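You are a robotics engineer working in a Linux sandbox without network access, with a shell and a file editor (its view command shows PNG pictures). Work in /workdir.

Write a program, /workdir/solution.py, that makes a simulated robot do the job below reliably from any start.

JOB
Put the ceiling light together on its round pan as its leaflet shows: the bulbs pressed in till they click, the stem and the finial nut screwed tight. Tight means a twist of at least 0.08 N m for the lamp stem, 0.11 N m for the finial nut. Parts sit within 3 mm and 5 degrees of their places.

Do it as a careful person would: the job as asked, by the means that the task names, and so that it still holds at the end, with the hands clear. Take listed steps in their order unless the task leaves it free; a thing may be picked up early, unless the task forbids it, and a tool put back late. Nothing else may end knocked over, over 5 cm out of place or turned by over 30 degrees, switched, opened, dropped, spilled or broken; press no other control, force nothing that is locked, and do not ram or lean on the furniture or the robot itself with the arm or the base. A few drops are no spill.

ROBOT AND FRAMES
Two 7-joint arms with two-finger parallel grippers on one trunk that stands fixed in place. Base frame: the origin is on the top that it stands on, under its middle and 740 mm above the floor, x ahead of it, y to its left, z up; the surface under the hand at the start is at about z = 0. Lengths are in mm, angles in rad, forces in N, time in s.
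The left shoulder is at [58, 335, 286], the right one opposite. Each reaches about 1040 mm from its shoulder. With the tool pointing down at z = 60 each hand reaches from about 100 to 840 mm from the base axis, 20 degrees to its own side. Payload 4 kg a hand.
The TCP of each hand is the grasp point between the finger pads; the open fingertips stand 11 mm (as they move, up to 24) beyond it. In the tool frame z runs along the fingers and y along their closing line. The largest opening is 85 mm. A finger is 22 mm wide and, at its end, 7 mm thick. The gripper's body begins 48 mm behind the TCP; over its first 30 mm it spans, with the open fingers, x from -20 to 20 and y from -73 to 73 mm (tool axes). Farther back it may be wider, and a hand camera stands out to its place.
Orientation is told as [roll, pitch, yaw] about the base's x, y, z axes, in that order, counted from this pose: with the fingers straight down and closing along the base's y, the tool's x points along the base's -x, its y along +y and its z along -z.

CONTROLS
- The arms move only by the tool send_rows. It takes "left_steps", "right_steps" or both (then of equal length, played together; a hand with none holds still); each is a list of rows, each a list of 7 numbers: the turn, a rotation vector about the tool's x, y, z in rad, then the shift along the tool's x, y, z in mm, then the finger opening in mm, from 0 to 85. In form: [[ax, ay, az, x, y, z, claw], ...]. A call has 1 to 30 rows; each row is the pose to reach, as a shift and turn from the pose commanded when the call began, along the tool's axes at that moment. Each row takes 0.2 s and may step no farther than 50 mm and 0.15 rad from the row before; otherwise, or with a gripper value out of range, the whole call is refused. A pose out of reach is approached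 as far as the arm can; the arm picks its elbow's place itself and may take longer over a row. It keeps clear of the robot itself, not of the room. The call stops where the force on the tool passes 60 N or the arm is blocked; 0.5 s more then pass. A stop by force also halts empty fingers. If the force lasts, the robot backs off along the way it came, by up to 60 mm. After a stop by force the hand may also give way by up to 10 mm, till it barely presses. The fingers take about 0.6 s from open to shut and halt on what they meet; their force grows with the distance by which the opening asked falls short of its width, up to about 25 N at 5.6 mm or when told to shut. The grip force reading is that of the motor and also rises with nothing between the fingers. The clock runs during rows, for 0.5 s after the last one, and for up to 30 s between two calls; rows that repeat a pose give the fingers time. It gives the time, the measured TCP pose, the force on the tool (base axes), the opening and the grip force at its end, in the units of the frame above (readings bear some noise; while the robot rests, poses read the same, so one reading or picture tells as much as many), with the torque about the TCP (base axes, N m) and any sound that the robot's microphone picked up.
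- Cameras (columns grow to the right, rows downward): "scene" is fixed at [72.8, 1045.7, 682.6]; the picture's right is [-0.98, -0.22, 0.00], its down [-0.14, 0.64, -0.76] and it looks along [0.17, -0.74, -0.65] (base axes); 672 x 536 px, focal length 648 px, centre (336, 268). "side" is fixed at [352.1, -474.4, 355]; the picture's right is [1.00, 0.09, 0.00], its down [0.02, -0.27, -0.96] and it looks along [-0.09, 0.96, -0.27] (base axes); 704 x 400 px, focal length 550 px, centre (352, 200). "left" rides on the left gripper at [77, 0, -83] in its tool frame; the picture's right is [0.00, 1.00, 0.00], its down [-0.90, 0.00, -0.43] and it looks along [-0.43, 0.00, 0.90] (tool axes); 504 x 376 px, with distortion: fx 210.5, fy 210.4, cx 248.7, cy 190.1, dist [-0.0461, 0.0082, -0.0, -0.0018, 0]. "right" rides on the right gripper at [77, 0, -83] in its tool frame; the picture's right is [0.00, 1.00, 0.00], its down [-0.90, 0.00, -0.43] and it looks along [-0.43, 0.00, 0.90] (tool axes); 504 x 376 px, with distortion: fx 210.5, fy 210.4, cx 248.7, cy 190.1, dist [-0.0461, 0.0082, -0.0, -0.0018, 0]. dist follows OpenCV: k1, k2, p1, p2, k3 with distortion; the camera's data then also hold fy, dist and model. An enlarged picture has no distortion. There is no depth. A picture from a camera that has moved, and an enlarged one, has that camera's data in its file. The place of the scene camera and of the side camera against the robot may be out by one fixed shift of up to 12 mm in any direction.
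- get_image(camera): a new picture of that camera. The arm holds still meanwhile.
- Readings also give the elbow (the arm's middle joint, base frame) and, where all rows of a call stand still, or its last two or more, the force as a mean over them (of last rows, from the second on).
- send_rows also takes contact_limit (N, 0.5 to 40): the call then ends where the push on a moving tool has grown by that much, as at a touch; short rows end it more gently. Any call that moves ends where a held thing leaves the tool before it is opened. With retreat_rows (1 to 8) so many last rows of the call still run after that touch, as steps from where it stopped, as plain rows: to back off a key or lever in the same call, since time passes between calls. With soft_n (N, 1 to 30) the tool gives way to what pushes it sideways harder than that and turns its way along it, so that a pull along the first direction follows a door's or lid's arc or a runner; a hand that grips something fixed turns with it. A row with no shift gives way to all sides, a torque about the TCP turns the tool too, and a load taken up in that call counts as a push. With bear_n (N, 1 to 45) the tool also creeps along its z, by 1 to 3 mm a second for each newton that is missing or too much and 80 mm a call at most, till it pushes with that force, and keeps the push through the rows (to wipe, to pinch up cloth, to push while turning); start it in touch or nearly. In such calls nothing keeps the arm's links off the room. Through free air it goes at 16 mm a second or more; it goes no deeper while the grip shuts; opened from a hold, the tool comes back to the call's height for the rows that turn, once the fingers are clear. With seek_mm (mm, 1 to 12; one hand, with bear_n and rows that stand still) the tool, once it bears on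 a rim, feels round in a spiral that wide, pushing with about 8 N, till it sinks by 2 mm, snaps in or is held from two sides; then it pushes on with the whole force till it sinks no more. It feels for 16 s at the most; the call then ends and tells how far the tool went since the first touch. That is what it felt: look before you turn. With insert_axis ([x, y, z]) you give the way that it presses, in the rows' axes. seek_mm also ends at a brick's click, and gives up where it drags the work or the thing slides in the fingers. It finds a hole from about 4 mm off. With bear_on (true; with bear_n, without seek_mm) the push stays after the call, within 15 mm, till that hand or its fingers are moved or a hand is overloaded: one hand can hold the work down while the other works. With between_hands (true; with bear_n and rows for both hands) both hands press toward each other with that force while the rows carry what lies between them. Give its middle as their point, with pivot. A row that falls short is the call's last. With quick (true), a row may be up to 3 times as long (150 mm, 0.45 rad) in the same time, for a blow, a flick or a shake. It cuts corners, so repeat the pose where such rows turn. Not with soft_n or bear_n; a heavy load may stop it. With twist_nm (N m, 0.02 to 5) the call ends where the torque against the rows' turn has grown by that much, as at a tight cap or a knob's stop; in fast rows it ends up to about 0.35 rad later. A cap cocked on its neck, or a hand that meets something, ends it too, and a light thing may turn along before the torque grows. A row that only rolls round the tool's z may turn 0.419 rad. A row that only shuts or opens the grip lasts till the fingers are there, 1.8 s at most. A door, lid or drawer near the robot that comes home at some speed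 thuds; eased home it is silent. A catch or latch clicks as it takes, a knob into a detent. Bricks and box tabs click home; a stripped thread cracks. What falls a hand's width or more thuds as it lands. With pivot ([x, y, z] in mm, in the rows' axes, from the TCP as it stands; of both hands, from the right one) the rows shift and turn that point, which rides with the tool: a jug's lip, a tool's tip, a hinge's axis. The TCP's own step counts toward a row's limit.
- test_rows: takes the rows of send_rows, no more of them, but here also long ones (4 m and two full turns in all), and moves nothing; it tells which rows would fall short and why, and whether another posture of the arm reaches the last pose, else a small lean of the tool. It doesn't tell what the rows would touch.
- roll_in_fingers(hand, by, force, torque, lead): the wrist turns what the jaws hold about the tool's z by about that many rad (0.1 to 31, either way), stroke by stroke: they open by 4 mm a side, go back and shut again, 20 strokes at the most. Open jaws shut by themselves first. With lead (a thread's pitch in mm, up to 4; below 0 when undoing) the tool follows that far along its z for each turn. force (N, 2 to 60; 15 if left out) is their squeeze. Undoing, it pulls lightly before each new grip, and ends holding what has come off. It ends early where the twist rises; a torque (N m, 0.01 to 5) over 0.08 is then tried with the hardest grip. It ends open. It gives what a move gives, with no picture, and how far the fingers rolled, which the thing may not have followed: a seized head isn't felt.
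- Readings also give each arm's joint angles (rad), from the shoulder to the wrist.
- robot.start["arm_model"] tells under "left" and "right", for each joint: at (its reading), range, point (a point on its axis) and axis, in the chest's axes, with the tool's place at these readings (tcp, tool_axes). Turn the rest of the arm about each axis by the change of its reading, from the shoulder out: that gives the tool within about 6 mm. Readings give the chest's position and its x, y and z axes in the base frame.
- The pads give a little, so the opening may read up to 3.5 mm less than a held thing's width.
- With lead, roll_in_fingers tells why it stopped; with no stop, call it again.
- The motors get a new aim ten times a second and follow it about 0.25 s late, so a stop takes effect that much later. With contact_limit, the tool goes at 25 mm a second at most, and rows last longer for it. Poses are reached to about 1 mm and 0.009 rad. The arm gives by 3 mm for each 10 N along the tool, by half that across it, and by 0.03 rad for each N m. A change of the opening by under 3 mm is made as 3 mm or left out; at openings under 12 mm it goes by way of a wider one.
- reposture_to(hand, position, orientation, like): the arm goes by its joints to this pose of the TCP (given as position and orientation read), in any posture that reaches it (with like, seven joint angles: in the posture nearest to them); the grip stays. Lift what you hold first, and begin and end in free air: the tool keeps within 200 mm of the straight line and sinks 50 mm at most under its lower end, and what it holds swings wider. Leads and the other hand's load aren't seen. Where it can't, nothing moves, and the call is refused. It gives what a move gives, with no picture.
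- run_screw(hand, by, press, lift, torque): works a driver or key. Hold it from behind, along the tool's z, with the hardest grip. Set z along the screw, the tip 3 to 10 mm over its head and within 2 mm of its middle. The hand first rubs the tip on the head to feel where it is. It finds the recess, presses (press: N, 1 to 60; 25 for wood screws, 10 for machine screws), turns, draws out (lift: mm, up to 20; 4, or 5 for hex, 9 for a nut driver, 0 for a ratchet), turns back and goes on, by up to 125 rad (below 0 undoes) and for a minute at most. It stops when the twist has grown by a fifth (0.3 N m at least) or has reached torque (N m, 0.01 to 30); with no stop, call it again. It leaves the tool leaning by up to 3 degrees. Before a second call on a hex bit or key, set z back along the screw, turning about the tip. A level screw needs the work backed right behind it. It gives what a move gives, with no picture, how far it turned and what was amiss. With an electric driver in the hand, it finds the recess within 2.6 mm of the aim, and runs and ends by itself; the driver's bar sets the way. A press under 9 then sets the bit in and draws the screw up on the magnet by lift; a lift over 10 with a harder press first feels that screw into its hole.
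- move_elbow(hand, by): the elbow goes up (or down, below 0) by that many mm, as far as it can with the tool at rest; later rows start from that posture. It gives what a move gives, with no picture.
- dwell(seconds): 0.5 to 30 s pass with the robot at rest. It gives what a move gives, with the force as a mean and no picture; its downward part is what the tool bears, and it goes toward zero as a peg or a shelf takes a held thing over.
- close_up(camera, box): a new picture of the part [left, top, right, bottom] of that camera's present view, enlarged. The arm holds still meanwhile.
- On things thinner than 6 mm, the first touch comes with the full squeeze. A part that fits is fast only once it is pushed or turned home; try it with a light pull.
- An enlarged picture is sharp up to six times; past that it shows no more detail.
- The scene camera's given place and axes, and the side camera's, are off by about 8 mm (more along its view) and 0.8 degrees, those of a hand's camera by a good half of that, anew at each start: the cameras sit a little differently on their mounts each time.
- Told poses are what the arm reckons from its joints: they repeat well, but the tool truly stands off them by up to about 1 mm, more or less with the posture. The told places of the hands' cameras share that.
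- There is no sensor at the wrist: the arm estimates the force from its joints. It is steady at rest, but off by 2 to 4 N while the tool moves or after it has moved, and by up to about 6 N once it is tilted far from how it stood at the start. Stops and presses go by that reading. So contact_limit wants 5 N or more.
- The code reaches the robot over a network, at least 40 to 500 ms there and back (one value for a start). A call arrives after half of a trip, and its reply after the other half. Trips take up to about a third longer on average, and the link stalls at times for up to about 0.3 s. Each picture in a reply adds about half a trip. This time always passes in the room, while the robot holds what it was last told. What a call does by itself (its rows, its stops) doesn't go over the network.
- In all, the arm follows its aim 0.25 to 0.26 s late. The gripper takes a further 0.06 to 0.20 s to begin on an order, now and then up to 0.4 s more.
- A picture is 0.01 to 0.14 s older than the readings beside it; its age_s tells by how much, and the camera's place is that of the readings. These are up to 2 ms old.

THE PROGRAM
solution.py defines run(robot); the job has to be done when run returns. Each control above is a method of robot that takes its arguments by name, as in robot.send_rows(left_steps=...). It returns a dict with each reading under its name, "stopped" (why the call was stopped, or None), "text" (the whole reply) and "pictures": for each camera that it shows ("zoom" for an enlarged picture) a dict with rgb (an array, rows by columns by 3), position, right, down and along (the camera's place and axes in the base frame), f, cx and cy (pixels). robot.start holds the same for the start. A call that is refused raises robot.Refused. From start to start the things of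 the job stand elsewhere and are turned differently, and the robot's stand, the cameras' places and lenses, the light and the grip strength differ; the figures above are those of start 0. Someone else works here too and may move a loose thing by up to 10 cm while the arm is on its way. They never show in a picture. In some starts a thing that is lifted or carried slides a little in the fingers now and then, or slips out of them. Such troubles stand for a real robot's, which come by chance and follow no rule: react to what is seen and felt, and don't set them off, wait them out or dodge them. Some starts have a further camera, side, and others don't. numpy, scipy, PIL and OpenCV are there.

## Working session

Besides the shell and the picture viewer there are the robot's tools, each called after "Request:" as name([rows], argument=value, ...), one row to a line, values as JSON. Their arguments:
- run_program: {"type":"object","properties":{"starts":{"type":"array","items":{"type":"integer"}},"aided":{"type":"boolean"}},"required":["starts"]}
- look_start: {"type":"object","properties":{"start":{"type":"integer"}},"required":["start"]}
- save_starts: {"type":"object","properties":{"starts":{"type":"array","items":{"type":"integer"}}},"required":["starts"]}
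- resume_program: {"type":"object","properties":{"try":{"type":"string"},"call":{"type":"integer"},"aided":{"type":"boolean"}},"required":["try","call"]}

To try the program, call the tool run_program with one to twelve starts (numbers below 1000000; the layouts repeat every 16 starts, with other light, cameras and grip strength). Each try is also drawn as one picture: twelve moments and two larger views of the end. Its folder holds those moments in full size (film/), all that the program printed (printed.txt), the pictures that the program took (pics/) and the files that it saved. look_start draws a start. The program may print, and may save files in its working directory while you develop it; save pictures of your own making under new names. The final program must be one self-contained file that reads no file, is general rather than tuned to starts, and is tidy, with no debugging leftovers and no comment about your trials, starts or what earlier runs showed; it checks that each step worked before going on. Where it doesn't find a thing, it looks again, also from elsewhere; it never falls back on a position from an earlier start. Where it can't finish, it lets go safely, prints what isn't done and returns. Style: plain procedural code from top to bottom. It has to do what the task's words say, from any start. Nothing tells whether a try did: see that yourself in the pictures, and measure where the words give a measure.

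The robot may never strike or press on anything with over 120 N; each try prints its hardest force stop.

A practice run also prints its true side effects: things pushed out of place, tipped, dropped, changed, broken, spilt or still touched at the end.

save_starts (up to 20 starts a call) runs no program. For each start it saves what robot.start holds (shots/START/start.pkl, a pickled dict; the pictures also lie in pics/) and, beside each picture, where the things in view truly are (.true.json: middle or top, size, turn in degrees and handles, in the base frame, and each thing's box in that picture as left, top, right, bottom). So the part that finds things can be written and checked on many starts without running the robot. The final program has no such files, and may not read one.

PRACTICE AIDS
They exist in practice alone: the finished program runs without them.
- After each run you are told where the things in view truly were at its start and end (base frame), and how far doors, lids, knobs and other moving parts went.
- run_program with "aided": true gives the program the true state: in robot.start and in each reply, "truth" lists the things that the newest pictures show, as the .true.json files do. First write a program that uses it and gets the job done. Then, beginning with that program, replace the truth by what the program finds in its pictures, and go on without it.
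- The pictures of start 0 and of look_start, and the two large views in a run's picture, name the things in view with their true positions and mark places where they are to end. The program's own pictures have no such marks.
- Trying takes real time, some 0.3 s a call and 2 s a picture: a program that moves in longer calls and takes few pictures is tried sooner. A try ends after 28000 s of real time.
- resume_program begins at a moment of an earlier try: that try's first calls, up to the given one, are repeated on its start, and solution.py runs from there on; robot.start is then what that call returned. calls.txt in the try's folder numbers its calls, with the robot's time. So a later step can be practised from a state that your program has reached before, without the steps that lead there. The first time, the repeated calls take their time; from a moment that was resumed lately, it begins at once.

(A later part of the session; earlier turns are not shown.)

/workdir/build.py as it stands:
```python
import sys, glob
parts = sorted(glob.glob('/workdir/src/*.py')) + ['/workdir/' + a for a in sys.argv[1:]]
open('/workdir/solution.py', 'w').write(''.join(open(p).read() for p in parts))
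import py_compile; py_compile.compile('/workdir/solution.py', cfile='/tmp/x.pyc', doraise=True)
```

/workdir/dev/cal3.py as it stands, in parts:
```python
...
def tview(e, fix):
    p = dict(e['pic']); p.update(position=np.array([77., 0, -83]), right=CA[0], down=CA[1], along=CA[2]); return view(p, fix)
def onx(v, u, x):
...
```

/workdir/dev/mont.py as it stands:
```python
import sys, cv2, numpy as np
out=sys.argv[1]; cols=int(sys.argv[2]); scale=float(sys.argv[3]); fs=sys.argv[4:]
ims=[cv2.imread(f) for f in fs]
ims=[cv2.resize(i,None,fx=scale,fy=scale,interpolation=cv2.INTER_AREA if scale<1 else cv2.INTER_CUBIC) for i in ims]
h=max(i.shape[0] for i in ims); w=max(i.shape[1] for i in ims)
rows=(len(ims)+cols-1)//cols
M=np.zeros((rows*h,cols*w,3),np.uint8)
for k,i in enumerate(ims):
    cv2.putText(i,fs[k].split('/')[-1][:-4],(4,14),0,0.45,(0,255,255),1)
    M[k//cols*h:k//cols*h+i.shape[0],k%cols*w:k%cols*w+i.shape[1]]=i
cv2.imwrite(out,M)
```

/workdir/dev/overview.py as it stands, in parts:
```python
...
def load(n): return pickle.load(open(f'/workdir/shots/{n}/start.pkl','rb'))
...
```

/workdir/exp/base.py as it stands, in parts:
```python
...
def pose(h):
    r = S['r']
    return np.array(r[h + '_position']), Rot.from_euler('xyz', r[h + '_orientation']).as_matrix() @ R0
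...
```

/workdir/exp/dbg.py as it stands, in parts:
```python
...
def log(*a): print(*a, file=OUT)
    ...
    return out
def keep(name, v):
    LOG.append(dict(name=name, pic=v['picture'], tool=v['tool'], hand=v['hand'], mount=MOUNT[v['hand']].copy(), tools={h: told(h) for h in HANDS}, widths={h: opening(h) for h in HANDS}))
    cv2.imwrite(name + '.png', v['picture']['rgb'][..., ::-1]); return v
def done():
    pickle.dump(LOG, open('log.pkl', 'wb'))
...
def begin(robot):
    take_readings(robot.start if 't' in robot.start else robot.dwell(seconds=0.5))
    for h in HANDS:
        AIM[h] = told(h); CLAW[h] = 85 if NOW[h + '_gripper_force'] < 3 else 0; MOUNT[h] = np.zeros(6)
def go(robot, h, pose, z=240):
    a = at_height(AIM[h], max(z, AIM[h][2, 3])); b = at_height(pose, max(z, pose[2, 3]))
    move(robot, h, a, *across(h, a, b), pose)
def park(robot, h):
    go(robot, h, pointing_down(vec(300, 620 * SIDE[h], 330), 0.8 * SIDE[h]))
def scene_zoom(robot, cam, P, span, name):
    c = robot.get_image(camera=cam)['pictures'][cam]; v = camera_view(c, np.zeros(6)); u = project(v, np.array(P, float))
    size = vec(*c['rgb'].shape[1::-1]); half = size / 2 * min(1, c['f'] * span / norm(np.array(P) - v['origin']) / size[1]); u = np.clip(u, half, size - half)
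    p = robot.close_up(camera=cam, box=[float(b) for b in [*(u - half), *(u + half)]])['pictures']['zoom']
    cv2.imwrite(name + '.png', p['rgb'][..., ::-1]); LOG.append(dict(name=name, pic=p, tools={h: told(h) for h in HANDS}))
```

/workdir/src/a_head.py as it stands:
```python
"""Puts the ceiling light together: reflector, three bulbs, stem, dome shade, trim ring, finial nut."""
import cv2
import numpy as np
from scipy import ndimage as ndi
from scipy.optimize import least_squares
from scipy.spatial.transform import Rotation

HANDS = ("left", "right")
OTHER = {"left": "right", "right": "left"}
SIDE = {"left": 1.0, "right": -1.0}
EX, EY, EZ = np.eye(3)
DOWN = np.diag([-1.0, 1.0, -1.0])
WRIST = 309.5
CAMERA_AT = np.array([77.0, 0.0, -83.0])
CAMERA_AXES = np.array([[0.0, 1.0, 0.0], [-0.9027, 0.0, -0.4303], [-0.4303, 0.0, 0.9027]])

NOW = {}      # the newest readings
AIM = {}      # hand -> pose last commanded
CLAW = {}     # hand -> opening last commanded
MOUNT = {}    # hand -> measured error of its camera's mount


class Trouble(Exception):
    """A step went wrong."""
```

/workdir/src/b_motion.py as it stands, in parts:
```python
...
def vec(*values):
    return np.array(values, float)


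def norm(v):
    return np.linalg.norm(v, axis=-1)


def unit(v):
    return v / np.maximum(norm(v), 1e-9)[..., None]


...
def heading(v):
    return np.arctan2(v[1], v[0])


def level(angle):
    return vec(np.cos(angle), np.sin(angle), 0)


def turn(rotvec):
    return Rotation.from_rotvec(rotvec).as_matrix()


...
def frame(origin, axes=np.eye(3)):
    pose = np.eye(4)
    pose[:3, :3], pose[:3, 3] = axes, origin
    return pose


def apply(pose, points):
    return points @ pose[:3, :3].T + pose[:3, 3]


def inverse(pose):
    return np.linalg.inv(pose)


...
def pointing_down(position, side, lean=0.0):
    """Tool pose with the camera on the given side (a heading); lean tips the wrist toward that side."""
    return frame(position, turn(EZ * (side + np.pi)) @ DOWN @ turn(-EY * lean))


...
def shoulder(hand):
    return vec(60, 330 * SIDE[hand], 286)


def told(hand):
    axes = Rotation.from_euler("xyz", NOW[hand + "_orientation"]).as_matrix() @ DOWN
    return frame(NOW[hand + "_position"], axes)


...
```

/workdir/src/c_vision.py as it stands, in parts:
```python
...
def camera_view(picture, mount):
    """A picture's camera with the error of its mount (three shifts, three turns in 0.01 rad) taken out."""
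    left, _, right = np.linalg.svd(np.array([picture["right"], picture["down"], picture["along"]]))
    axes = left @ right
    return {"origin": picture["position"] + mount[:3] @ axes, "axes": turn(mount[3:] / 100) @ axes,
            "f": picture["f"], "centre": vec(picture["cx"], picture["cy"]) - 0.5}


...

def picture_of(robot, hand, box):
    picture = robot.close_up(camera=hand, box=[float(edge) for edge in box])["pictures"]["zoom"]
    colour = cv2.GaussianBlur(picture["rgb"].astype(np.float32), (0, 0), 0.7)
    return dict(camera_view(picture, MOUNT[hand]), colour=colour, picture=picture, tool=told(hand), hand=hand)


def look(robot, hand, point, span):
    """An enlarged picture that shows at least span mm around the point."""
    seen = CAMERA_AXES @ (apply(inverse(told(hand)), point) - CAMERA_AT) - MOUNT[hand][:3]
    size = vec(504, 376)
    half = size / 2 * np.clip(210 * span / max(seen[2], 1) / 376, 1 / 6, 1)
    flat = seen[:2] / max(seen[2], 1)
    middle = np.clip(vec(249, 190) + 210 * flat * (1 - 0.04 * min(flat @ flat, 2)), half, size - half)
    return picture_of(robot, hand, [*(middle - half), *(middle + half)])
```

```bash
cd /workdir; python3 - <<'E'
s=open('src/c_vision.py').read()
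old=s[s.index("def picture_of"):s.index("def look")]
new='''def picture_of(robot, hand, box):
    """An enlarged picture from a hand's camera, with the tool's pose as it was taken."""
    picture = robot.close_up(camera=hand, box=[float(edge) for edge in box])["pictures"]["zoom"]
    plain = camera_view(picture, np.zeros(6))
    axes = plain["axes"].T @ CAMERA_AXES
    colour = cv2.GaussianBlur(picture["rgb"].astype(np.float32), (0, 0), 0.7)
    return dict(camera_view(picture, MOUNT[hand]), picture=picture, colour=colour, hand=hand,
                tool=frame(plain["origin"] - axes @ CAMERA_AT, axes))


'''
open('src/c_vision.py','w').write(s.replace(old,new))
E
cat > exp/e4.py <<'E'
def run(robot):
    begin(robot)
    for h in HANDS: park(robot, h)
    for h in HANDS:
        for i, y in enumerate((420, 230)):
            go(robot, h, pointing_down(vec(420, y * SIDE[h], 260), 0.0, -0.7))
            keep(h + '_all%d' % i, picture_of(robot, h, [100, 150, 402, 376]))
            keep(h + '_fl%d' % i, picture_of(robot, h, [70, 200, 231, 320]))
            keep(h + '_fr%d' % i, picture_of(robot, h, [262, 200, 423, 320]))
            keep(h + '_palm%d' % i, picture_of(robot, h, [165, 256, 326, 376]))
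    done()
E
python3 build.py exp/dbg.py exp/e4.py
```

```text
(no output)
```

Request:
run_program(starts=[1,3,7,12], aided=true)

```text
start 1: the program ran to its end; ended at 30 s after 23 calls; force stops 0; side effects: none; picture: runs/007_start1/film.png
truly, at the start (base frame, mm): lamp pan middle [290.0, 113.0, 15.0], turned -88.0 degrees; reflector middle [216.0, -137.0, 20.0], turned 134.0 degrees; dome shade middle [321.0, 357.0, 59.0], turned 14.0 degrees; trim ring middle [442.0, 202.0, 4.0], turned -64.0 degrees; light bulb middle [391.0, 167.0, 11.0], turned 13.0 degrees; light bulb middle [542.0, -161.0, 11.0], turned -30.0 degrees; light bulb middle [473.0, 12.0, 11.0], turned 105.0 degrees; lamp stem middle [464.0, 70.0, 68.0], turned -86.0 degrees; finial nut middle [469.0, 396.0, 13.0], turned 142.0 degrees; bulb block middle [420.0, -90.0, 9.0], turned -90.0 degrees; stem block middle [464.0, 70.0, 13.0], turned -86.0 degrees; leaflet middle [619.0, 110.0, 133.0], turned -90.0 degrees; sign post middle [355.0, -320.0, 47.0], turned -90.0 degrees
truly, at the end (base frame, mm): lamp pan middle [290.0, 113.0, 15.0], turned -88.0 degrees; reflector middle [216.0, -137.0, 20.0], turned 134.0 degrees; dome shade middle [321.0, 357.0, 59.0], turned 14.0 degrees; trim ring middle [442.0, 202.0, 4.0], turned -64.0 degrees; light bulb middle [391.0, 167.0, 11.0], turned 13.0 degrees; light bulb middle [542.0, -161.0, 11.0], turned -30.0 degrees; light bulb middle [473.0, 12.0, 11.0], turned 105.0 degrees; lamp stem middle [464.0, 70.0, 68.0], turned -86.0 degrees; finial nut middle [469.0, 396.0, 13.0], turned 142.0 degrees; sign post middle [355.0, -320.0, 47.0], turned -90.0 degrees; bulb block middle [420.0, -90.0, 9.0], turned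 -90.0 degrees; leaflet middle [619.0, 110.0, 133.0], turned -90.0 degrees; zero tile middle [359.0, -408.0, 38.0], turned -90.0 degrees; stem block middle [464.0, 70.0, 13.0], turned -86.0 degrees; ball cap middle [270.0, -325.0, 18.0], turned -90.0 degrees; nine tile middle [359.0, -460.0, 38.0], turned -90.0 degrees

start 3: the program ran to its end; ended at 36 s after 24 calls; force stops 0; side effects: none; picture: runs/007_start3/film.png
truly, at the start (base frame, mm): lamp pan middle [305.0, 10.0, 15.0], turned -90.0 degrees; reflector middle [247.0, -223.0, 20.0], turned -16.0 degrees; dome shade middle [384.0, 291.0, 59.0], turned -177.0 degrees; trim ring middle [477.0, 119.0, 4.0], turned -113.0 degrees; light bulb middle [465.0, -106.0, 11.0], turned 38.0 degrees; light bulb middle [382.0, -358.0, 11.0], turned -110.0 degrees; light bulb middle [368.0, -152.0, 11.0], turned 169.0 degrees; lamp stem middle [473.0, 1.0, 68.0], turned -97.0 degrees; finial nut middle [395.0, 148.0, 13.0], turned 59.0 degrees; leaflet middle [616.0, -1.0, 133.0], turned -90.0 degrees; stem block middle [473.0, 1.0, 13.0], turned -97.0 degrees; bulb block middle [420.0, -190.0, 9.0], turned -90.0 degrees; sign post middle [355.0, -420.0, 47.0], turned -90.0 degrees; ball cap middle [270.0, -425.0, 18.0], turned -90.0 degrees
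truly, at the end (base frame, mm): lamp pan middle [305.0, 10.0, 15.0], turned -90.0 degrees; reflector middle [247.0, -223.0, 20.0], turned -16.0 degrees; dome shade middle [384.0, 291.0, 59.0], turned -177.0 degrees; trim ring middle [477.0, 119.0, 4.0], turned -113.0 degrees; light bulb middle [465.0, -106.0, 11.0], turned 38.0 degrees; light bulb middle [382.0, -358.0, 11.0], turned -110.0 degrees; light bulb middle [368.0, -152.0, 11.0], turned 169.0 degrees; lamp stem middle [473.0, 1.0, 68.0], turned -97.0 degrees; finial nut middle [395.0, 148.0, 13.0], turned 59.0 degrees; bulb block middle [420.0, -190.0, 9.0], turned -90.0 degrees; sign post middle [355.0, -420.0, 47.0], turned -90.0 degrees; stem block middle [473.0, 1.0, 13.0], turned -97.0 degrees; ball cap middle [270.0, -425.0, 18.0], turned -90.0 degrees; leaflet middle [616.0, -1.0, 133.0], turned -90.0 degrees; zero tile middle [359.0, -508.0, 38.0], turned -90.0 degrees; nine tile middle [359.0, -560.0, 38.0], turned -90.0 degrees

start 7: the program ran to its end; ended at 36 s after 23 calls; force stops 0; side effects: none; picture: runs/007_start7/film.png
truly, at the start (base frame, mm): lamp pan middle [286.0, 137.0, 15.0], turned -92.0 degrees; reflector middle [267.0, -175.0, 20.0], turned -96.0 degrees; dome shade middle [263.0, 366.0, 59.0], turned -11.0 degrees; trim ring middle [446.0, 150.0, 4.0], turned 66.0 degrees; light bulb middle [521.0, -158.0, 11.0], turned 57.0 degrees; light bulb middle [357.0, -47.0, 11.0], turned -174.0 degrees; light bulb middle [101.0, 80.0, 11.0], turned 90.0 degrees; lamp stem middle [469.0, 37.0, 68.0], turned -81.0 degrees; finial nut middle [429.0, 311.0, 13.0], turned -30.0 degrees; stem block middle [469.0, 37.0, 13.0], turned -81.0 degrees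; bulb block middle [420.0, -90.0, 9.0], turned -90.0 degrees; leaflet middle [611.0, 132.0, 133.0], turned -89.0 degrees; sign post middle [355.0, -320.0, 47.0], turned -90.0 degrees
truly, at the end (base frame, mm): lamp pan middle [286.0, 137.0, 15.0], turned -92.0 degrees; reflector middle [267.0, -175.0, 20.0], turned -96.0 degrees; dome shade middle [263.0, 366.0, 59.0], turned -11.0 degrees; trim ring middle [446.0, 150.0, 4.0], turned 66.0 degrees; light bulb middle [521.0, -158.0, 11.0], turned 57.0 degrees; light bulb middle [357.0, -47.0, 11.0], turned -174.0 degrees; light bulb middle [101.0, 80.0, 11.0], turned 90.0 degrees; lamp stem middle [469.0, 37.0, 68.0], turned -81.0 degrees; finial nut middle [429.0, 311.0, 13.0], turned -30.0 degrees; sign post middle [355.0, -320.0, 47.0], turned -90.0 degrees; leaflet middle [611.0, 132.0, 133.0], turned -89.0 degrees; bulb block middle [420.0, -90.0, 9.0], turned -90.0 degrees; zero tile middle [359.0, -408.0, 38.0], turned -90.0 degrees; ball cap middle [270.0, -325.0, 18.0], turned -90.0 degrees; stem block middle [469.0, 37.0, 13.0], turned -81.0 degrees; nine tile middle [359.0, -460.0, 38.0], turned -90.0 degrees

start 12: the program ran to its end; ended at 33 s after 24 calls; force stops 0; side effects: none; picture: runs/007_start12/film.png
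truly, at the start (base frame, mm): lamp pan middle [310.0, 33.0, 15.0], turned -86.0 degrees; reflector middle [211.0, -233.0, 20.0], turned 1.0 degrees; dome shade middle [305.0, 266.0, 59.0], turned -13.0 degrees; trim ring middle [469.0, 43.0, 4.0], turned -82.0 degrees; light bulb middle [364.0, -162.0, 11.0], turned 178.0 degrees; light bulb middle [443.0, -331.0, 11.0], turned 126.0 degrees; light bulb middle [477.0, -119.0, 11.0], turned -43.0 degrees; lamp stem middle [478.0, -30.0, 68.0], turned -101.0 degrees; finial nut middle [468.0, 147.0, 13.0], turned -31.0 degrees; bulb block middle [412.0, -171.0, 9.0], turned -92.0 degrees; stem block middle [478.0, -30.0, 13.0], turned -101.0 degrees; leaflet middle [619.0, 10.0, 133.0], turned -90.0 degrees; sign post middle [355.0, -420.0, 47.0], turned -90.0 degrees; ball cap middle [270.0, -425.0, 18.0], turned -90.0 degrees
truly, at the end (base frame, mm): lamp pan middle [310.0, 33.0, 15.0], turned -86.0 degrees; reflector middle [211.0, -233.0, 20.0], turned 1.0 degrees; dome shade middle [305.0, 266.0, 59.0], turned -13.0 degrees; trim ring middle [469.0, 43.0, 4.0], turned -82.0 degrees; light bulb middle [364.0, -162.0, 11.0], turned 178.0 degrees; light bulb middle [443.0, -331.0, 11.0], turned 126.0 degrees; light bulb middle [477.0, -119.0, 11.0], turned -43.0 degrees; lamp stem middle [478.0, -30.0, 68.0], turned -101.0 degrees; finial nut middle [468.0, 147.0, 13.0], turned -31.0 degrees; bulb block middle [412.0, -171.0, 9.0], turned -92.0 degrees; sign post middle [355.0, -420.0, 47.0], turned -90.0 degrees; stem block middle [478.0, -30.0, 13.0], turned -101.0 degrees; leaflet middle [619.0, 10.0, 133.0], turned -90.0 degrees; ball cap middle [270.0, -425.0, 18.0], turned -90.0 degrees; zero tile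 middle [359.0, -508.0, 38.0], turned -90.0 degrees; nine tile middle [360.0, -560.0, 38.0], turned -90.0 degrees
```

```bash
cd /workdir/runs; python3 ../dev/mont.py /workdir/view/a.png 4 0.7 007_start12/left_{all0,fl0,palm0,fr0}.png 007_start7/right_{all1,fl1,palm1,fr1}.png 007_start1/left_{all1,fl1,palm1,fr1}.png; cat 007_start1/log.txt
```

```text
   5.6 play l [300.5, 620.7, 330.6] [0.003, 0.002, -2.34] w 85.3 g 0.0 F [0.7, -0.6, -1.2] Tz 0.08 q [0.4, 1.6, -0.1, 1.4, 0.2] el 701  
   14.9 play r [299.5, -620.2, 330.1] [-0.003, 0.0, 2.341] w 85.3 g 0.0 F [-1.2, 0.4, 2.0] Tz -0.05 q [0.9, 1.6, -0.2, 1.4, 0.3] el 697  
   17.7 play l [419.9, 420.6, 260.4] [-0.003, 0.7, 3.14] w 85.3 g 0.0 F [-1.8, 1.6, 1.1] Tz -0.01 q [0.4, 2.4, -0.8, 0.3, 1.2] el 701  
   21.2 play l [419.8, 230.1, 260.2] [-0.005, 0.7, 3.14] w 85.3 g 0.1 F [-0.4, 1.5, 1.2] Tz 0.16 q [-1.1, 2.4, -0.4, 0.2, 0.0] el 685  
   24.9 play r [419.4, -420.0, 259.9] [0.0, 0.701, -3.14] w 85.3 g 0.0 F [-1.9, -2.2, 2.3] Tz 0.2 q [0.8, 2.4, -0.5, 0.2, 0.9] el 697  
   28.7 play r [419.9, -229.7, 260.1] [0.0, 0.7, 3.142] w 85.3 g 0.0 F [-3.2, -2.1, 1.9] Tz 0.31 q [-1.1, 2.4, -0.0, 0.2, -0.3] el 691  
```

View /workdir/view/a.png

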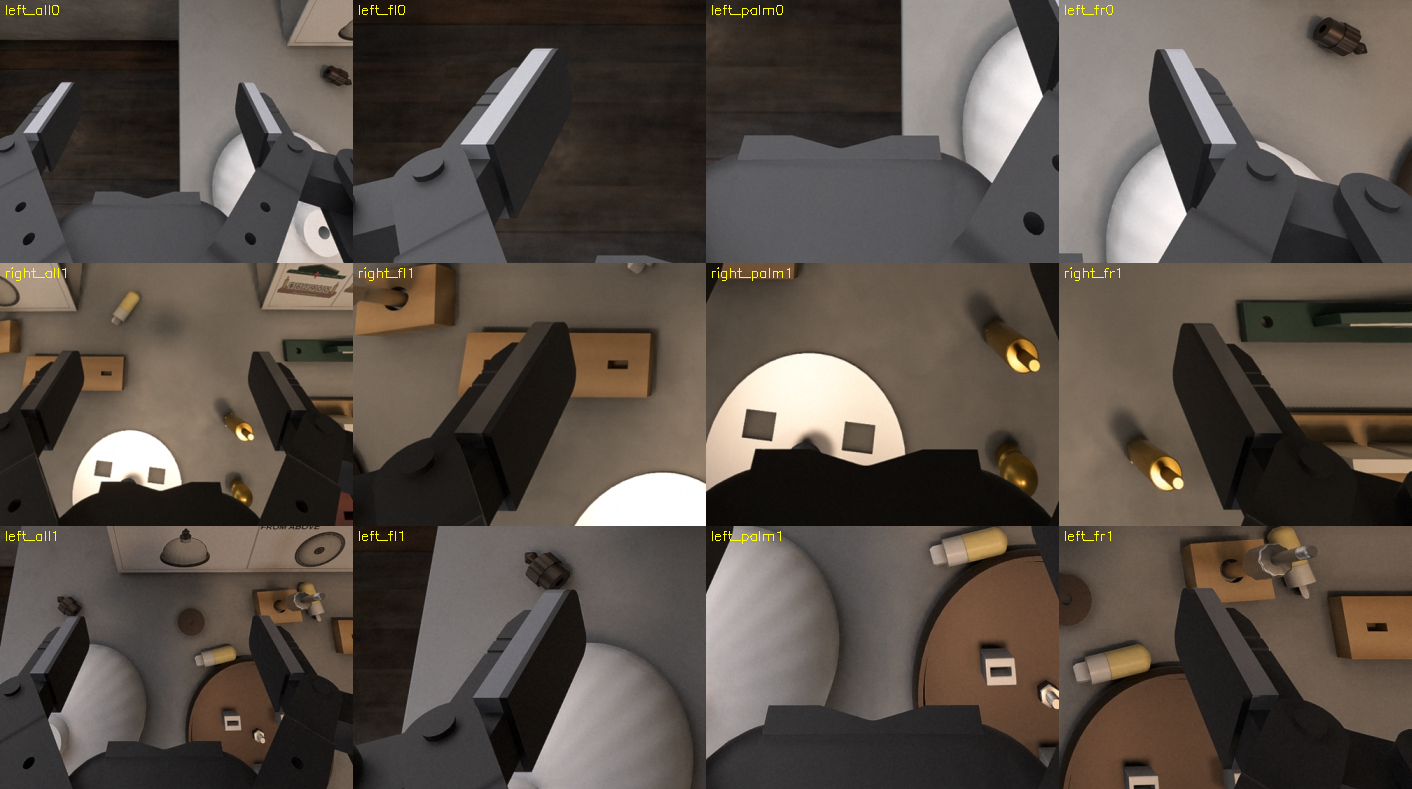

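```bash
cd /workdir; cat > src/c_vision.py <<'E'

# ---------------------------------------------------------------- pictures

def project(view, points):
    seen = apply(inverse(view["camera"]), points)
    return view["centre"] + view["f"] * seen[..., :2] / np.maximum(seen[..., 2:], 1.0)


def on_plane(view, pixels, z):
    flat = (pixels - view["centre"]) / view["f"]
    ray = np.concatenate([flat, np.ones_like(flat[..., :1])], -1) @ view["camera"][:3, :3].T
    return view["camera"][:3, 3] + ray * (z - view["camera"][2, 3]) / np.minimum(ray[..., 2:], -1e-3)


def sample(image, pixels):
    """The image's values at the pixels, 0 outside it."""
    flat = np.clip(pixels, -9, 9999).reshape(-1, 2).astype(np.float32)
    grid = np.resize(flat, (len(flat) // 1024 + 1, 1024, 2))
    values = cv2.remap(image, grid, None, cv2.INTER_LINEAR).reshape(-1, *image.shape[2:])
    return values[:len(flat)].reshape(pixels.shape[:-1] + image.shape[2:])


def inside(view, pixels, border=2):
    return ((pixels > border) & (pixels < vec(*view["colour"].shape[1::-1]) - 1 - border)).all(-1)


def as_view(picture, hand):
    """A picture with its true camera pose, and the tool's pose as it was taken."""
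    left, _, right = np.linalg.svd(np.array([picture["right"], picture["down"], picture["along"]]).T)
    tool = frame(picture["position"], left @ right) @ inverse(CAMERA)
    colour = cv2.GaussianBlur(picture["rgb"].astype(np.float32), (0, 0), 0.8)
    return {"tool": tool, "camera": tool @ MOUNT[hand], "f": picture["f"], "colour": colour,
            "centre": vec(picture["cx"], picture["cy"]) - 0.5, "tone": 2 * np.sqrt(colour + 4)}


def picture_of(robot, hand, box):
    return as_view(robot.close_up(camera=hand, box=[float(edge) for edge in box])["pictures"]["zoom"], hand)


def look(robot, hand, point, span):
    """An enlarged picture that shows about span mm around the point."""
    seen = apply(inverse(told(hand) @ MOUNT[hand]), point)
    flat, size, f = seen[:2] / max(seen[2], 1), LENS[hand]["size"], LENS[hand]["f"]
    half = size / 2 * np.clip(f * span / max(seen[2], 1) / size[1], 1 / 6, 1)
    middle = np.clip(LENS[hand]["centre"] + f * flat * (1 - 0.04 * min(flat @ flat, 2)), half, size - half)
    return picture_of(robot, hand, [*(middle - half), *(middle + half)])


# ---------------------------------------------------------------- fitting outlines to pictures
# An outline is an array of rows: a point on an edge, and the edge's direction there.

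def line(a, b, count=6):
    s = (np.arange(count)[:, None] + 0.5) / count
    a, b = vec(*a), vec(*b)
    return np.hstack([a + s * (b - a), np.tile(unit(b - a), (count, 1))])


def circle(radius, z, count=36):
    a = np.arange(count) * 2 * np.pi / count
    zero = np.zeros(count)
    return np.column_stack([radius * np.cos(a), radius * np.sin(a), zero + z, -np.sin(a), np.cos(a), zero])


def rectangle(centre, length, width, count=5):
    corners = vec(*centre) + np.array([[1, 1, 0], [-1, 1, 0], [-1, -1, 0], [1, -1, 0]]) * vec(length, width, 0) / 2
    sides = zip(corners, np.roll(corners, -1, 0))
    return np.vstack([line(0.92 * a + 0.08 * b, 0.08 * a + 0.92 * b, count) for a, b in sides])


def placed(pose, outline):
    return np.hstack([apply(pose, outline[:, :3]), outline[:, 3:] @ pose[:3, :3].T])


def traced(view, outline):
    """The outline's pixels and the directions across it."""
    pixels = project(view, outline[..., :3])
    along = unit(project(view, outline[..., :3] + 0.1 * outline[..., 3:]) - pixels)
    return pixels, along[..., ::-1] * vec(-1, 1)


def edge_field(view, blur):
    """Per pixel, the edge's direction as a doubled angle; sharp edges count alike whatever their contrast."""
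    if ("field", blur) not in view:
        gx, gy = (cv2.Sobel(view["tone"], cv2.CV_32F, *order) / 8 for order in ((1, 0), (0, 1)))
        xx, yy, xy = (gx * gx).mean(-1), (gy * gy).mean(-1), (gx * gy).mean(-1)
        field = np.dstack([xx - yy, 2 * xy]) / (xx + yy + 0.04)[..., None]
        view["field", blur] = cv2.GaussianBlur(field, (0, 0), blur) * max(1.0, 0.6 * blur)
    return view["field", blur]


def edge_score(view, outlines, blur=1.0):
    """How well the picture's edges agree with each outline, up to about 1."""
    pixels, normal = traced(view, outlines)
    field = sample(edge_field(view, blur), pixels)
    agreement = field[..., 0] * (normal[..., 0] ** 2 - normal[..., 1] ** 2) + field[..., 1] * 2 * normal.prod(-1)
    return np.minimum(agreement, 1.0).mean(-1)


def grid(*axes):
    return np.stack(np.meshgrid(*axes, indexing="ij"), -1).reshape(-1, len(axes))


def shift_scores(views, outline_in, shifts, blur):
    """The edge score of an outline at each of the shifts."""
    steps = np.hstack([shifts, 0 * shifts])[:, None]
    parts = np.array_split(steps, len(steps) // 1500 + 1)
    return np.mean([np.concatenate([edge_score(view, outline_in(view) + part, blur) for part in parts])
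                    for view in views], 0)


def nearest_edges(view, outline, reach):
    """For each point of the outline, the clearest edge within reach (pixels) across it."""
    pixels, normal = traced(view, outline)
    steps = np.arange(-reach - 1, reach + 1.1, 0.5)
    across_edge = pixels[:, None] + steps[:, None] * normal[:, None]
    along = (normal[:, ::-1] * vec(-1, 1))[:, None]
    profile = sum(sample(view["colour"], across_edge + k * along) for k in (-2, -1, 0, 1, 2)) / 5
    slope = norm(profile[:, 2:] - profile[:, :-2]) / np.sqrt(3)
    low, mid, high = slope[:, :-2], slope[:, 1:-1], slope[:, 2:]
    peaks = np.sqrt(mid) * (mid >= low) * (mid >= high) * np.exp(-0.5 * (steps[2:-2] / reach) ** 2)
    at = np.arange(len(pixels)), peaks.argmax(1)
    offset = steps[2:-2][at[1]] + 0.25 * (low[at] - high[at]) / np.minimum(low[at] - 2 * mid[at] + high[at], -1e-6)
    found = (peaks[at] > 0.9) & inside(view, across_edge[:, 0]) & inside(view, across_edge[:, -1])
    return pixels + offset[:, None] * normal, normal, found * np.minimum(1.0, mid[at] / 4)


def fit_outline(views, outline_of, guess, spread, reaches=(6, 4, 2.5, 2)):
    """The parameters near the guess that lay outline_of(parameters, view) on the pictures' edges,
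    and the share of the outline that then lies on an edge."""
    guess = best = vec(*guess)
    for reach in reaches:
        edges = [nearest_edges(view, outline_of(best, view), reach) for view in views]

        def gaps(parameters):
            return np.concatenate([((project(view, outline_of(parameters, view)[:, :3]) - pixels) * normal).sum(1)
                                   for view, (pixels, normal, _) in zip(views, edges)])

        weight = np.concatenate([edge[2] for edge in edges])
        best = least_squares(lambda x: np.append(gaps(x) * weight, (x - guess) / spread), best,
                             loss="cauchy", f_scale=reach / 4, x_scale=spread, max_nfev=12).x
    return best, np.mean((abs(gaps(best)) < 1.0) & (weight > 0.2))

E
python3 - <<'E'
s=open('/workdir/src/a_head.py').read()
a=s.index("CAMERA_AT"); b=s.index("\nNOW =")
s=s[:a]+'''CAMERA = np.array([[0, -0.9027, -0.4303, 77], [1, 0, 0, 0], [0, -0.4303, 0.9027, -83], [0, 0, 0, 1]])
'''+s[b:]
s=s.replace("MOUNT = {}    # hand -> measured error of its camera's mount","MOUNT = {}    # hand -> its camera's measured pose in the tool frame\nLENS = {}     # hand -> its camera's picture size, centre and focal length")
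open('/workdir/src/a_head.py','w').write(s)
E
cat > dev/env.py <<'E'
import glob, pickle, json, sys, os
import numpy as np
np.set_printoptions(suppress=True, linewidth=200, precision=2)
for _f in sorted(glob.glob('/workdir/src/*.py')): exec(compile(open(_f).read(), _f, 'exec'))
for _h in HANDS: MOUNT[_h] = CAMERA.copy()
def loadlog(run): return {e['name']: e for e in pickle.load(open(f'/workdir/runs/{run}/log.pkl', 'rb'))}
def V(e, mount=None):
    h = e['hand']; m = e['mount'] if mount is None else mount
    MOUNT[h] = m if m.shape == (4, 4) else CAMERA
    return as_view(e['pic'], h)
def overlay(v, outline=None, k=1, col=(255, 0, 0), im=None, gain=1.0):
    if im is None: im = cv2.resize(np.clip(v['colour'] * gain, 0, 255).astype(np.uint8), None, fx=k, fy=k, interpolation=cv2.INTER_CUBIC)
    if outline is not None:
        for u in project(v, outline[:, :3]):
            if np.isfinite(u).all() and abs(u).max() < 5000: cv2.circle(im, tuple(np.round((u + .5) * k - .5).astype(int)), 1, col, -1)
    return im
def sheet(ims, cols, name='a', scale=1):
    h = max(i.shape[0] for i in ims); w = max(i.shape[1] for i in ims); M = np.zeros(((len(ims) + cols - 1) // cols * h, cols * w, 3), np.uint8)
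    for k, i in enumerate(ims): M[k // cols * h:k // cols * h + i.shape[0], k % cols * w:k % cols * w + i.shape[1]] = i
    cv2.imwrite(f'/workdir/view/{name}.png', cv2.resize(M, None, fx=scale, fy=scale, interpolation=cv2.INTER_AREA)[..., ::-1])
def truth_of(n):
    out = {}
    for f in glob.glob(f'/workdir/shots/{n % 16}/pics/*.true.json'):
        for t in json.load(open(f))['things']: out[(t['name'], tuple(t['centre']))] = t
    return list(out.values())
E
cat > dev/cal4.py <<'E'
from env import *
FIX = pickle.load(open('fixB.pkl', 'rb'))
def mount_of(x): return CAMERA @ frame(x[:3], turn(-x[3:] / 100))
def grip(g):
    y1, z2, y4, y5, z6, z7, xp, zp, yp, yv, zv, x1, x4 = g; out = []
    for s in (1, -1):
        out += [line((x1, s * y1, -24), (x1, s * y1, 3), 12), line((-6, s * y1, z2), (6, s * y1, z2), 6),
                line((x4, s * y4, -25), (x4, s * y4, 5), 12), line((x4, s * y5, -25), (x4, s * y5, 5), 12),
                line((x4, s * 45.3, z6), (x4, s * 49, z6), 4), line((10, s * 45.3, z7), (10, s * 48.8, z7), 4),
                line((xp, s * (yv + .7), zp), (xp, s * (yp - .7), zp), 8), line((xp, s * yp, zp - .5), (xp, s * yp, zp - 2.3), 5),
                line((xp, s * (yv - .8), zp + (zv - zp) * .8 / yv), (xp, s * .8, zv - (zv - zp) * .8 / yv), 8)]
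    return np.vstack(out)
g0 = vec(42.9, 11, 44.8, 49.5, -26.6, 8.3, 17, -52.5, 13.85, 7.1, -54.2, -11, 11)
D = {}
for (st, h), f in FIX.items():
    L = loadlog(f'007_start{st}'); D[st, h] = [V(L[f'{h}_{n}{i}']) for i in (0, 1) for n in ('fl', 'fr', 'palm')]
def outl(x, g): return lambda v: placed(v['tool'] @ CAMERA @ inverse(mount_of(x)), grip(g))
if __name__ == '__main__':
  keys = list(D); X = np.array([FIX[k] for k in keys]); g = g0.copy()
  for reach in (10, 6, 4, 3, 2):
    E = [[nearest_edges(v, outl(X[i], g)(v), reach) for v in D[k]] for i, k in enumerate(keys)]
    def res(p):
        g = p[:13]; X = p[13:].reshape(-1, 6); out = []
        for i, k in enumerate(keys):
            P = placed(CAMERA @ inverse(mount_of(X[i])), grip(g))[:, :3]
            for v, (q, n, w) in zip(D[k], E[i]): out.append((((project(v, apply(v['tool'], P)) - q) * n).sum(1) * w)[w > 0])
        r = np.concatenate(out); r = np.sign(r) * np.sqrt(np.log1p((r / (reach / 5)) ** 2)) * .5
        return np.r_[r, ((X - [FIX[k] for k in keys]) / vec(.3, .3, .3, .1, .1, .1)).ravel(), (g - g0) / 3]
    p = least_squares(res, np.r_[g, X.ravel()], max_nfev=12).x; g = p[:13]; X = p[13:].reshape(-1, 6); print(reach, g)
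  for i, k in enumerate(keys):
    x, q = fit_outline(D[k], lambda x, v: outl(x, g)(v), X[i], vec(5, 5, 5, .6, .6, .6), (3, 2))
    print(k, FIX[k], 'A-B', x - FIX[k], q, 'err at tcp+60:', apply(mount_of(x) @ inverse(mount_of(FIX[k])), vec(0, 0, 80)) - vec(0, 0, 80))
  np.save('g.npy', g)
  sheet([overlay(v, outl(X[5], g)(v)) for v in D[keys[5]][3:]], 3)
E
cd dev; time python3 cal4.py
```

```text
10 [ 42.75  11.01  44.21  49.27 -26.63   9.54  12.03 -49.47  15.15   7.72 -51.52 -10.61  11.52]
6 [ 42.77  11.06  44.24  49.3  -26.6    9.55  11.22 -48.97  15.32   7.83 -51.07 -10.66  11.49]
4 [ 42.81  11.14  44.28  49.35 -26.55   9.57  11.09 -48.89  15.35   7.85 -51.   -10.73  11.42]
3 [ 42.78  11.08  44.26  49.33 -26.57   9.58  11.07 -48.88  15.35   7.86 -50.99 -10.67  11.45]
2 [ 42.84  11.21  44.33  49.4  -26.48   9.59  10.93 -48.8   15.39   7.87 -50.91 -10.78  11.36]
(1, 'left') [ 2.16 -1.82 -4.34  0.03  0.37 -0.04] A-B [ 0.65  0.53 -0.2  -0.18  0.29 -0.53] 0.357981220657277 err at tcp+60: [-0.08  0.11 -0.26]
(1, 'right') [ 2.24 -3.17 -2.56  0.98  1.11 -0.02] A-B [-0.12  0.36 -0.25 -0.19 -0.11  0.13] 0.3568075117370892 err at tcp+60: [ 0.09  0.09 -0.22]
(3, 'left') [ 0.98  0.14 -0.22 -0.23  0.16  0.04] A-B [-0.09 -0.18  0.45 -0.03 -0.07  0.02] 0.3485915492957746 err at tcp+60: [0.02 0.04 0.51]
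(3, 'right') [ 3.81  0.72  1.69  0.55 -0.59 -0.11] A-B [-0.   -0.3  -0.08  0.   -0.05 -0.16] 0.34507042253521125 err at tcp+60: [0.3  0.09 0.06]
(7, 'left') [ 3.91  0.33  1.92  0.14  1.09 -0.46] A-B [-0.15  0.59 -0.26 -0.28 -0.07  0.07] 0.3427230046948357 err at tcp+60: [ 0.03 -0.02 -0.27]
(7, 'right') [ 2.35  0.82 -1.34 -0.46 -0.49  0.49] A-B [ 0.15 -0.52  0.14  0.15  0.04  0.02] 0.35093896713615025 err at tcp+60: [0.16 0.07 0.24]
(12, 'left') [  6.59   2.21 -10.5   -0.75  -0.59   0.4 ] A-B [ 0.35  0.01  0.37 -0.03  0.18 -0.09] 0.4014084507042254 err at tcp+60: [-0.11  0.01  0.34]
(12, 'right') [ 4.76 -0.37  6.42  0.39 -0.21  0.33] A-B [-0.01 -0.13 -0.28  0.04 -0.05  0.16] 0.33568075117370894 err at tcp+60: [ 0.17  0.07 -0.23]
real	0m23.993s
user	0m25.657s
sys	0m0.450s
```

View /workdir/view/a.png

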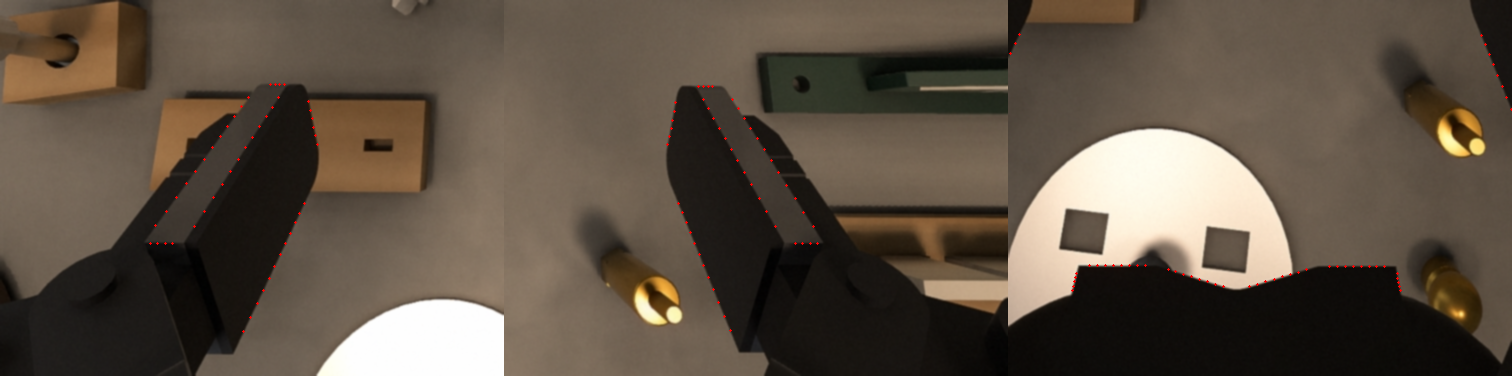

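```bash
cd /workdir; cat > src/d_calib.py <<'E'

# ---------------------------------------------------------------- the hand cameras' true mounts

def gripper_outline():
    """Edges of the open pads and of the palm, in the tool frame."""
    edges = []
    for s in (1, -1):
        edges += [line((-10.8, s * 42.84, -24), (-10.8, s * 42.84, 3), 12),
                  line((-6, s * 42.84, 11.2), (6, s * 42.84, 11.2), 6),
                  line((11.36, s * 44.33, -25), (11.36, s * 44.33, 5), 12),
                  line((11.36, s * 49.4, -25), (11.36, s * 49.4, 5), 12),
                  line((11.36, s * 45.3, -26.48), (11.36, s * 49, -26.48), 4),
                  line((10, s * 45.3, 9.59), (10, s * 48.8, 9.59), 4),
                  line((10.93, s * 8.5, -48.8), (10.93, s * 14.7, -48.8), 8),
                  line((10.93, s * 15.39, -49.3), (10.93, s * 15.39, -51.1), 5),
                  line((10.93, s * 7.07, -49.01), (10.93, s * 0.8, -50.7), 8)]
    return np.vstack(edges)


def gripper_pictures(robot, hand):
    centre, f = LENS[hand]["centre"], LENS[hand]["f"]
    boxes = [(-0.85, 0.05, -0.08, 0.62), (0.06, 0.05, 0.83, 0.62), (-0.4, 0.31, 0.37, 0.88)]
    return [picture_of(robot, hand, np.tile(centre, 2) + f * vec(*box)) for box in boxes]


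def measure_mount(hand, views):
    """Sets MOUNT from pictures of the hand's own open fingers; tells whether they fitted."""
    edges = gripper_outline()
    views = [dict(view, camera=CAMERA) for view in views]
    shift = np.zeros(3)
    for step, count, blur in ((1.5, 10, 5.0), (0.5, 4, 2.5)):
        shifts = shift + grid(*[np.arange(-count, count + 1) * step] * 3)
        shift = shifts[shift_scores(views, lambda view: edges, shifts, blur).argmax()]

    def error(x):
        return CAMERA @ frame(x[:3], turn(x[3:])) @ inverse(CAMERA)

    best, share = fit_outline(views, lambda x, view: placed(error(x), edges), [*shift @ CAMERA[:3, :3], 0, 0, 0],
                              vec(5, 5, 5, 0.01, 0.01, 0.01), (8, 6, 4, 3, 2))
    MOUNT[hand] = inverse(error(best)) @ CAMERA
    return share > 0.22

E
cat > dev/t.py <<'E'
from env import *
import time
FIX = pickle.load(open('fixB.pkl', 'rb'))
def mount_of(x): return CAMERA @ frame(x[:3], turn(-x[3:] / 100))
for (st, h), f in FIX.items():
    L = loadlog(f'007_start{st}')
    for idx in ((0,),(1,),(0,1)):
        vs = [V(L[f'{h}_{n}{i}']) for i in idx for n in ('fl', 'fr', 'palm')]
        t=time.time(); ok = measure_mount(h, vs)
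        d=MOUNT[h] @ inverse(mount_of(f))
        print(st,h,idx,ok, apply(d,vec(0,0,80))-vec(0,0,80), apply(d,vec(0,0,350))-vec(0,0,350), round(time.time()-t,1))
E
cd dev; python3 t.py
```

```text
1 left (0,) True [-0.13  0.1  -0.28] [ 0.22  0.   -0.28] 1.1
1 left (1,) True [-0.05  0.12 -0.26] [ 0.52  0.02 -0.26] 1.1
1 left (0, 1) True [-0.1   0.11 -0.27] [ 0.35  0.03 -0.27] 2.1
1 right (0,) True [ 0.1   0.08 -0.21] [ 0.69  0.19 -0.21] 1.0
1 right (1,) True [ 0.07  0.1  -0.23] [ 0.5   0.26 -0.23] 1.1
1 right (0, 1) True [ 0.08  0.09 -0.22] [ 0.59  0.23 -0.22] 2.2
3 left (0,) True [-0.   0.   0.5] [0.02 0.08 0.5 ] 0.9
3 left (1,) True [0.   0.07 0.51] [0.03 0.29 0.51] 1.4
3 left (0, 1) True [0.   0.04 0.51] [0.04 0.19 0.51] 2.3
3 right (0,) True [0.22 0.09 0.04] [0.01 0.41 0.04] 1.1
3 right (1,) True [0.35 0.09 0.07] [0.46 0.4  0.07] 1.0
3 right (0, 1) True [0.29 0.09 0.05] [0.24 0.4  0.05] 2.1
7 left (0,) True [-0.04 -0.02 -0.29] [ 0.54  0.04 -0.3 ] 1.0
7 left (1,) True [ 0.06 -0.01 -0.27] [ 0.91  0.14 -0.27] 1.2
7 left (0, 1) True [ 0.01 -0.01 -0.28] [ 0.73  0.09 -0.28] 2.4
7 right (0,) True [0.16 0.06 0.23] [-0.24 -0.11  0.23] 1.3
7 right (1,) True [0.1  0.09 0.22] [-0.48 -0.01  0.22] 1.0
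7 right (0, 1) True [0.13 0.07 0.23] [-0.35 -0.05  0.23] 1.9
12 left (0,) True [-0.21 -0.01  0.3 ] [-0.38 -0.41  0.3 ] 1.0
12 left (1,) True [-0.11  0.02  0.35] [-0.05 -0.3   0.35] 1.1
12 left (0, 1) True [-0.13  0.01  0.34] [-0.12 -0.34  0.34] 1.8
12 right (0,) True [ 0.16  0.07 -0.23] [ 0.06 -0.   -0.23] 1.1
12 right (1,) True [ 0.17  0.06 -0.23] [ 0.06 -0.04 -0.23] 1.0
12 right (0, 1) True [ 0.16  0.07 -0.24] [ 0.02 -0.01 -0.24] 2.2
```

```bash
cd /workdir
python3 - <<'E'
s=open('/workdir/exp/dbg.py').read()
s=s.replace("pic=v['picture'], tool=v['tool'], hand=v['hand'], mount=MOUNT[v['hand']].copy(),","pic=v['picture'], tool=v['tool'], hand=v['hand'], mount=MOUNT[v['hand']].copy(),")
s=s.replace("def keep(name, v):","_as_view = as_view\ndef as_view(picture, hand): return dict(_as_view(picture, hand), picture=picture, hand=hand)\ndef keep(name, v):")
s=s.replace("MOUNT[h] = np.zeros(6)","MOUNT[h] = CAMERA.copy(); LENS[h] = dict(size=vec(504, 376), centre=vec(248.7, 190.1), f=210.5)")
s=s.replace("v = camera_view(c, np.zeros(6)); u = project(v, np.array(P, float))","v = dict(camera=frame(c['position'], np.array([c['right'], c['down'], c['along']]).T), f=c['f'], centre=vec(c['cx'], c['cy']), origin=c['position']); u = project(v, np.array(P, float))")
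s+='''def calib(robot):
    for h in HANDS: park(robot, h)
    for h in HANDS:
        go(robot, h, pointing_down(vec(440, 200 * SIDE[h], 260), 0.0, -0.55))
        log(measure_mount(h, gripper_pictures(robot, h)), h, np.round(MOUNT[h], 5).tolist())
        park(robot, h)
def things(robot):
    T = {}
    for t in robot.get_image(camera='scene')['truth']: T.setdefault(t['name'], []).append(t)
    return T
'''
s=s.replace("for t in robot.get_image(camera='scene')['truth']:","r = robot.get_image(camera='scene')['truth']\n    for t in (r['things'] if isinstance(r, dict) else r):")
open('/workdir/exp/dbg.py','w').write(s)
E
cat > exp/e5.py <<'E'
def run(robot):
    begin(robot); T = things(robot); calib(robot)
    def views(h, name, c, z, spans, twists, off=0, lean=0):
        c = vec(*c); out = heading(c - shoulder(h))
        for i, a in enumerate(twists):
            go(robot, h, pointing_down(vec(c[0], c[1], z) + off * level(out + a), out + a, lean), max(z, 180))
            for j, s in enumerate(spans): keep(f'{name}{i}_{j}', look(robot, h, c, s))
    views('right', 'refl', [247, -223, 15], 110, (170, 60), (-1.8, 0, 1.8))
    views('right', 'bulb', [368, -152, 10], 80, (75,), (-1.8, -.9, 0, .9, 1.8), -20)
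    views('right', 'stem', [473, 1, 90], 200, (110,), (-2.2, -1.5, 1.8), 0)
    views('right', 'stemtop', [473, 1, 125], 200, (30,), (2.2, 1.2, -1.5), 0)
    go(robot, 'right', pointing_down(vec(420, -80, 190), -2.1, 0.7)); keep('stemside', look(robot, 'right', vec(473, 1, 75), 150))
    park(robot, 'right')
    views('left', 'dome', [384, 291, 100], 190, (260, 60), (-1.8, 0, 1.8))
    views('left', 'fin', [395, 148, 12], 150, (55,), (-1.8, -.9, 0, .9, 1.8), -20)
    views('left', 'ring', [477, 119, 8], 150, (60,), (-2.2, 2.2))
    views('left', 'pan', [305, 10, 15], 140, (240, 30), (-1.5, 1.5))
    park(robot, 'left')
    done()
E
python3 build.py exp/dbg.py exp/e5.py
```

```text
(no output)
```

Request:
run_program(starts=[3], aided=true)

```text
start 3: the program ran to its end; ended at 199 s after 87 calls; force stops 0; side effects: none; picture: runs/008_start3/film.png
truly, at the start (base frame, mm): lamp pan middle [305.0, 10.0, 15.0], turned -90.0 degrees; reflector middle [247.0, -223.0, 20.0], turned -16.0 degrees; dome shade middle [384.0, 291.0, 59.0], turned -177.0 degrees; trim ring middle [477.0, 119.0, 4.0], turned -113.0 degrees; light bulb middle [465.0, -106.0, 11.0], turned 38.0 degrees; light bulb middle [382.0, -358.0, 11.0], turned -110.0 degrees; light bulb middle [368.0, -152.0, 11.0], turned 169.0 degrees; lamp stem middle [473.0, 1.0, 68.0], turned -97.0 degrees; finial nut middle [395.0, 148.0, 13.0], turned 59.0 degrees; leaflet middle [616.0, -1.0, 133.0], turned -90.0 degrees; stem block middle [473.0, 1.0, 13.0], turned -97.0 degrees; bulb block middle [420.0, -190.0, 9.0], turned -90.0 degrees; sign post middle [355.0, -420.0, 47.0], turned -90.0 degrees; ball cap middle [270.0, -425.0, 18.0], turned -90.0 degrees
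truly, at the end (base frame, mm): lamp pan middle [305.0, 10.0, 15.0], turned -90.0 degrees; reflector middle [247.0, -223.0, 20.0], turned -16.0 degrees; dome shade middle [384.0, 291.0, 59.0], turned -177.0 degrees; trim ring middle [477.0, 119.0, 4.0], turned -113.0 degrees; light bulb middle [465.0, -106.0, 11.0], turned 38.0 degrees; light bulb middle [382.0, -358.0, 11.0], turned -110.0 degrees; light bulb middle [368.0, -152.0, 11.0], turned 169.0 degrees; lamp stem middle [473.0, 1.0, 68.0], turned -97.0 degrees; finial nut middle [395.0, 148.0, 13.0], turned 59.0 degrees; five tile middle [359.0, -612.0, 38.0], turned -90.0 degrees; dollar tile middle [359.0, -664.0, 38.0], turned -90.0 degrees; nine tile middle [359.0, -560.0, 38.0], turned -90.0 degrees; two tile middle [359.0, -716.0, 38.0], turned -90.0 degrees; zero tile middle [359.0, -508.0, 38.0], turned -90.0 degrees; sign plinth middle [250.0, -690.0, 19.0], turned -90.0 degrees; zero tile middle [359.0, -768.0, 38.0], turned -90.0 degrees
```

```bash
cd /workdir/runs/008_start3; grep True log.txt;  python3 ../../dev/mont.py /workdir/view/a.png 4 0.75 refl0_0.png refl1_1.png bulb0_0.png bulb2_0.png stem0_0.png stemtop0_0.png stemside.png dome0_0.png dome1_1.png fin0_0.png fin1_0.png fin2_0.png fin4_0.png ring0_0.png pan0_0.png pan1_1.png
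```

```text
True left [[0.00026, -0.90394, -0.42768, 76.9223], [1.0, 0.00081, -0.00109, 0.88042], [0.00133, -0.42768, 0.90394, -82.77664], [0.0, 0.0, 0.0, 1.0]]
True right [[-2e-05, -0.90066, -0.43455, 75.85817], [0.99998, -0.00288, 0.00592, 3.83633], [-0.00659, -0.43454, 0.90064, -81.75841], [0.0, 0.0, 0.0, 1.0]]
```

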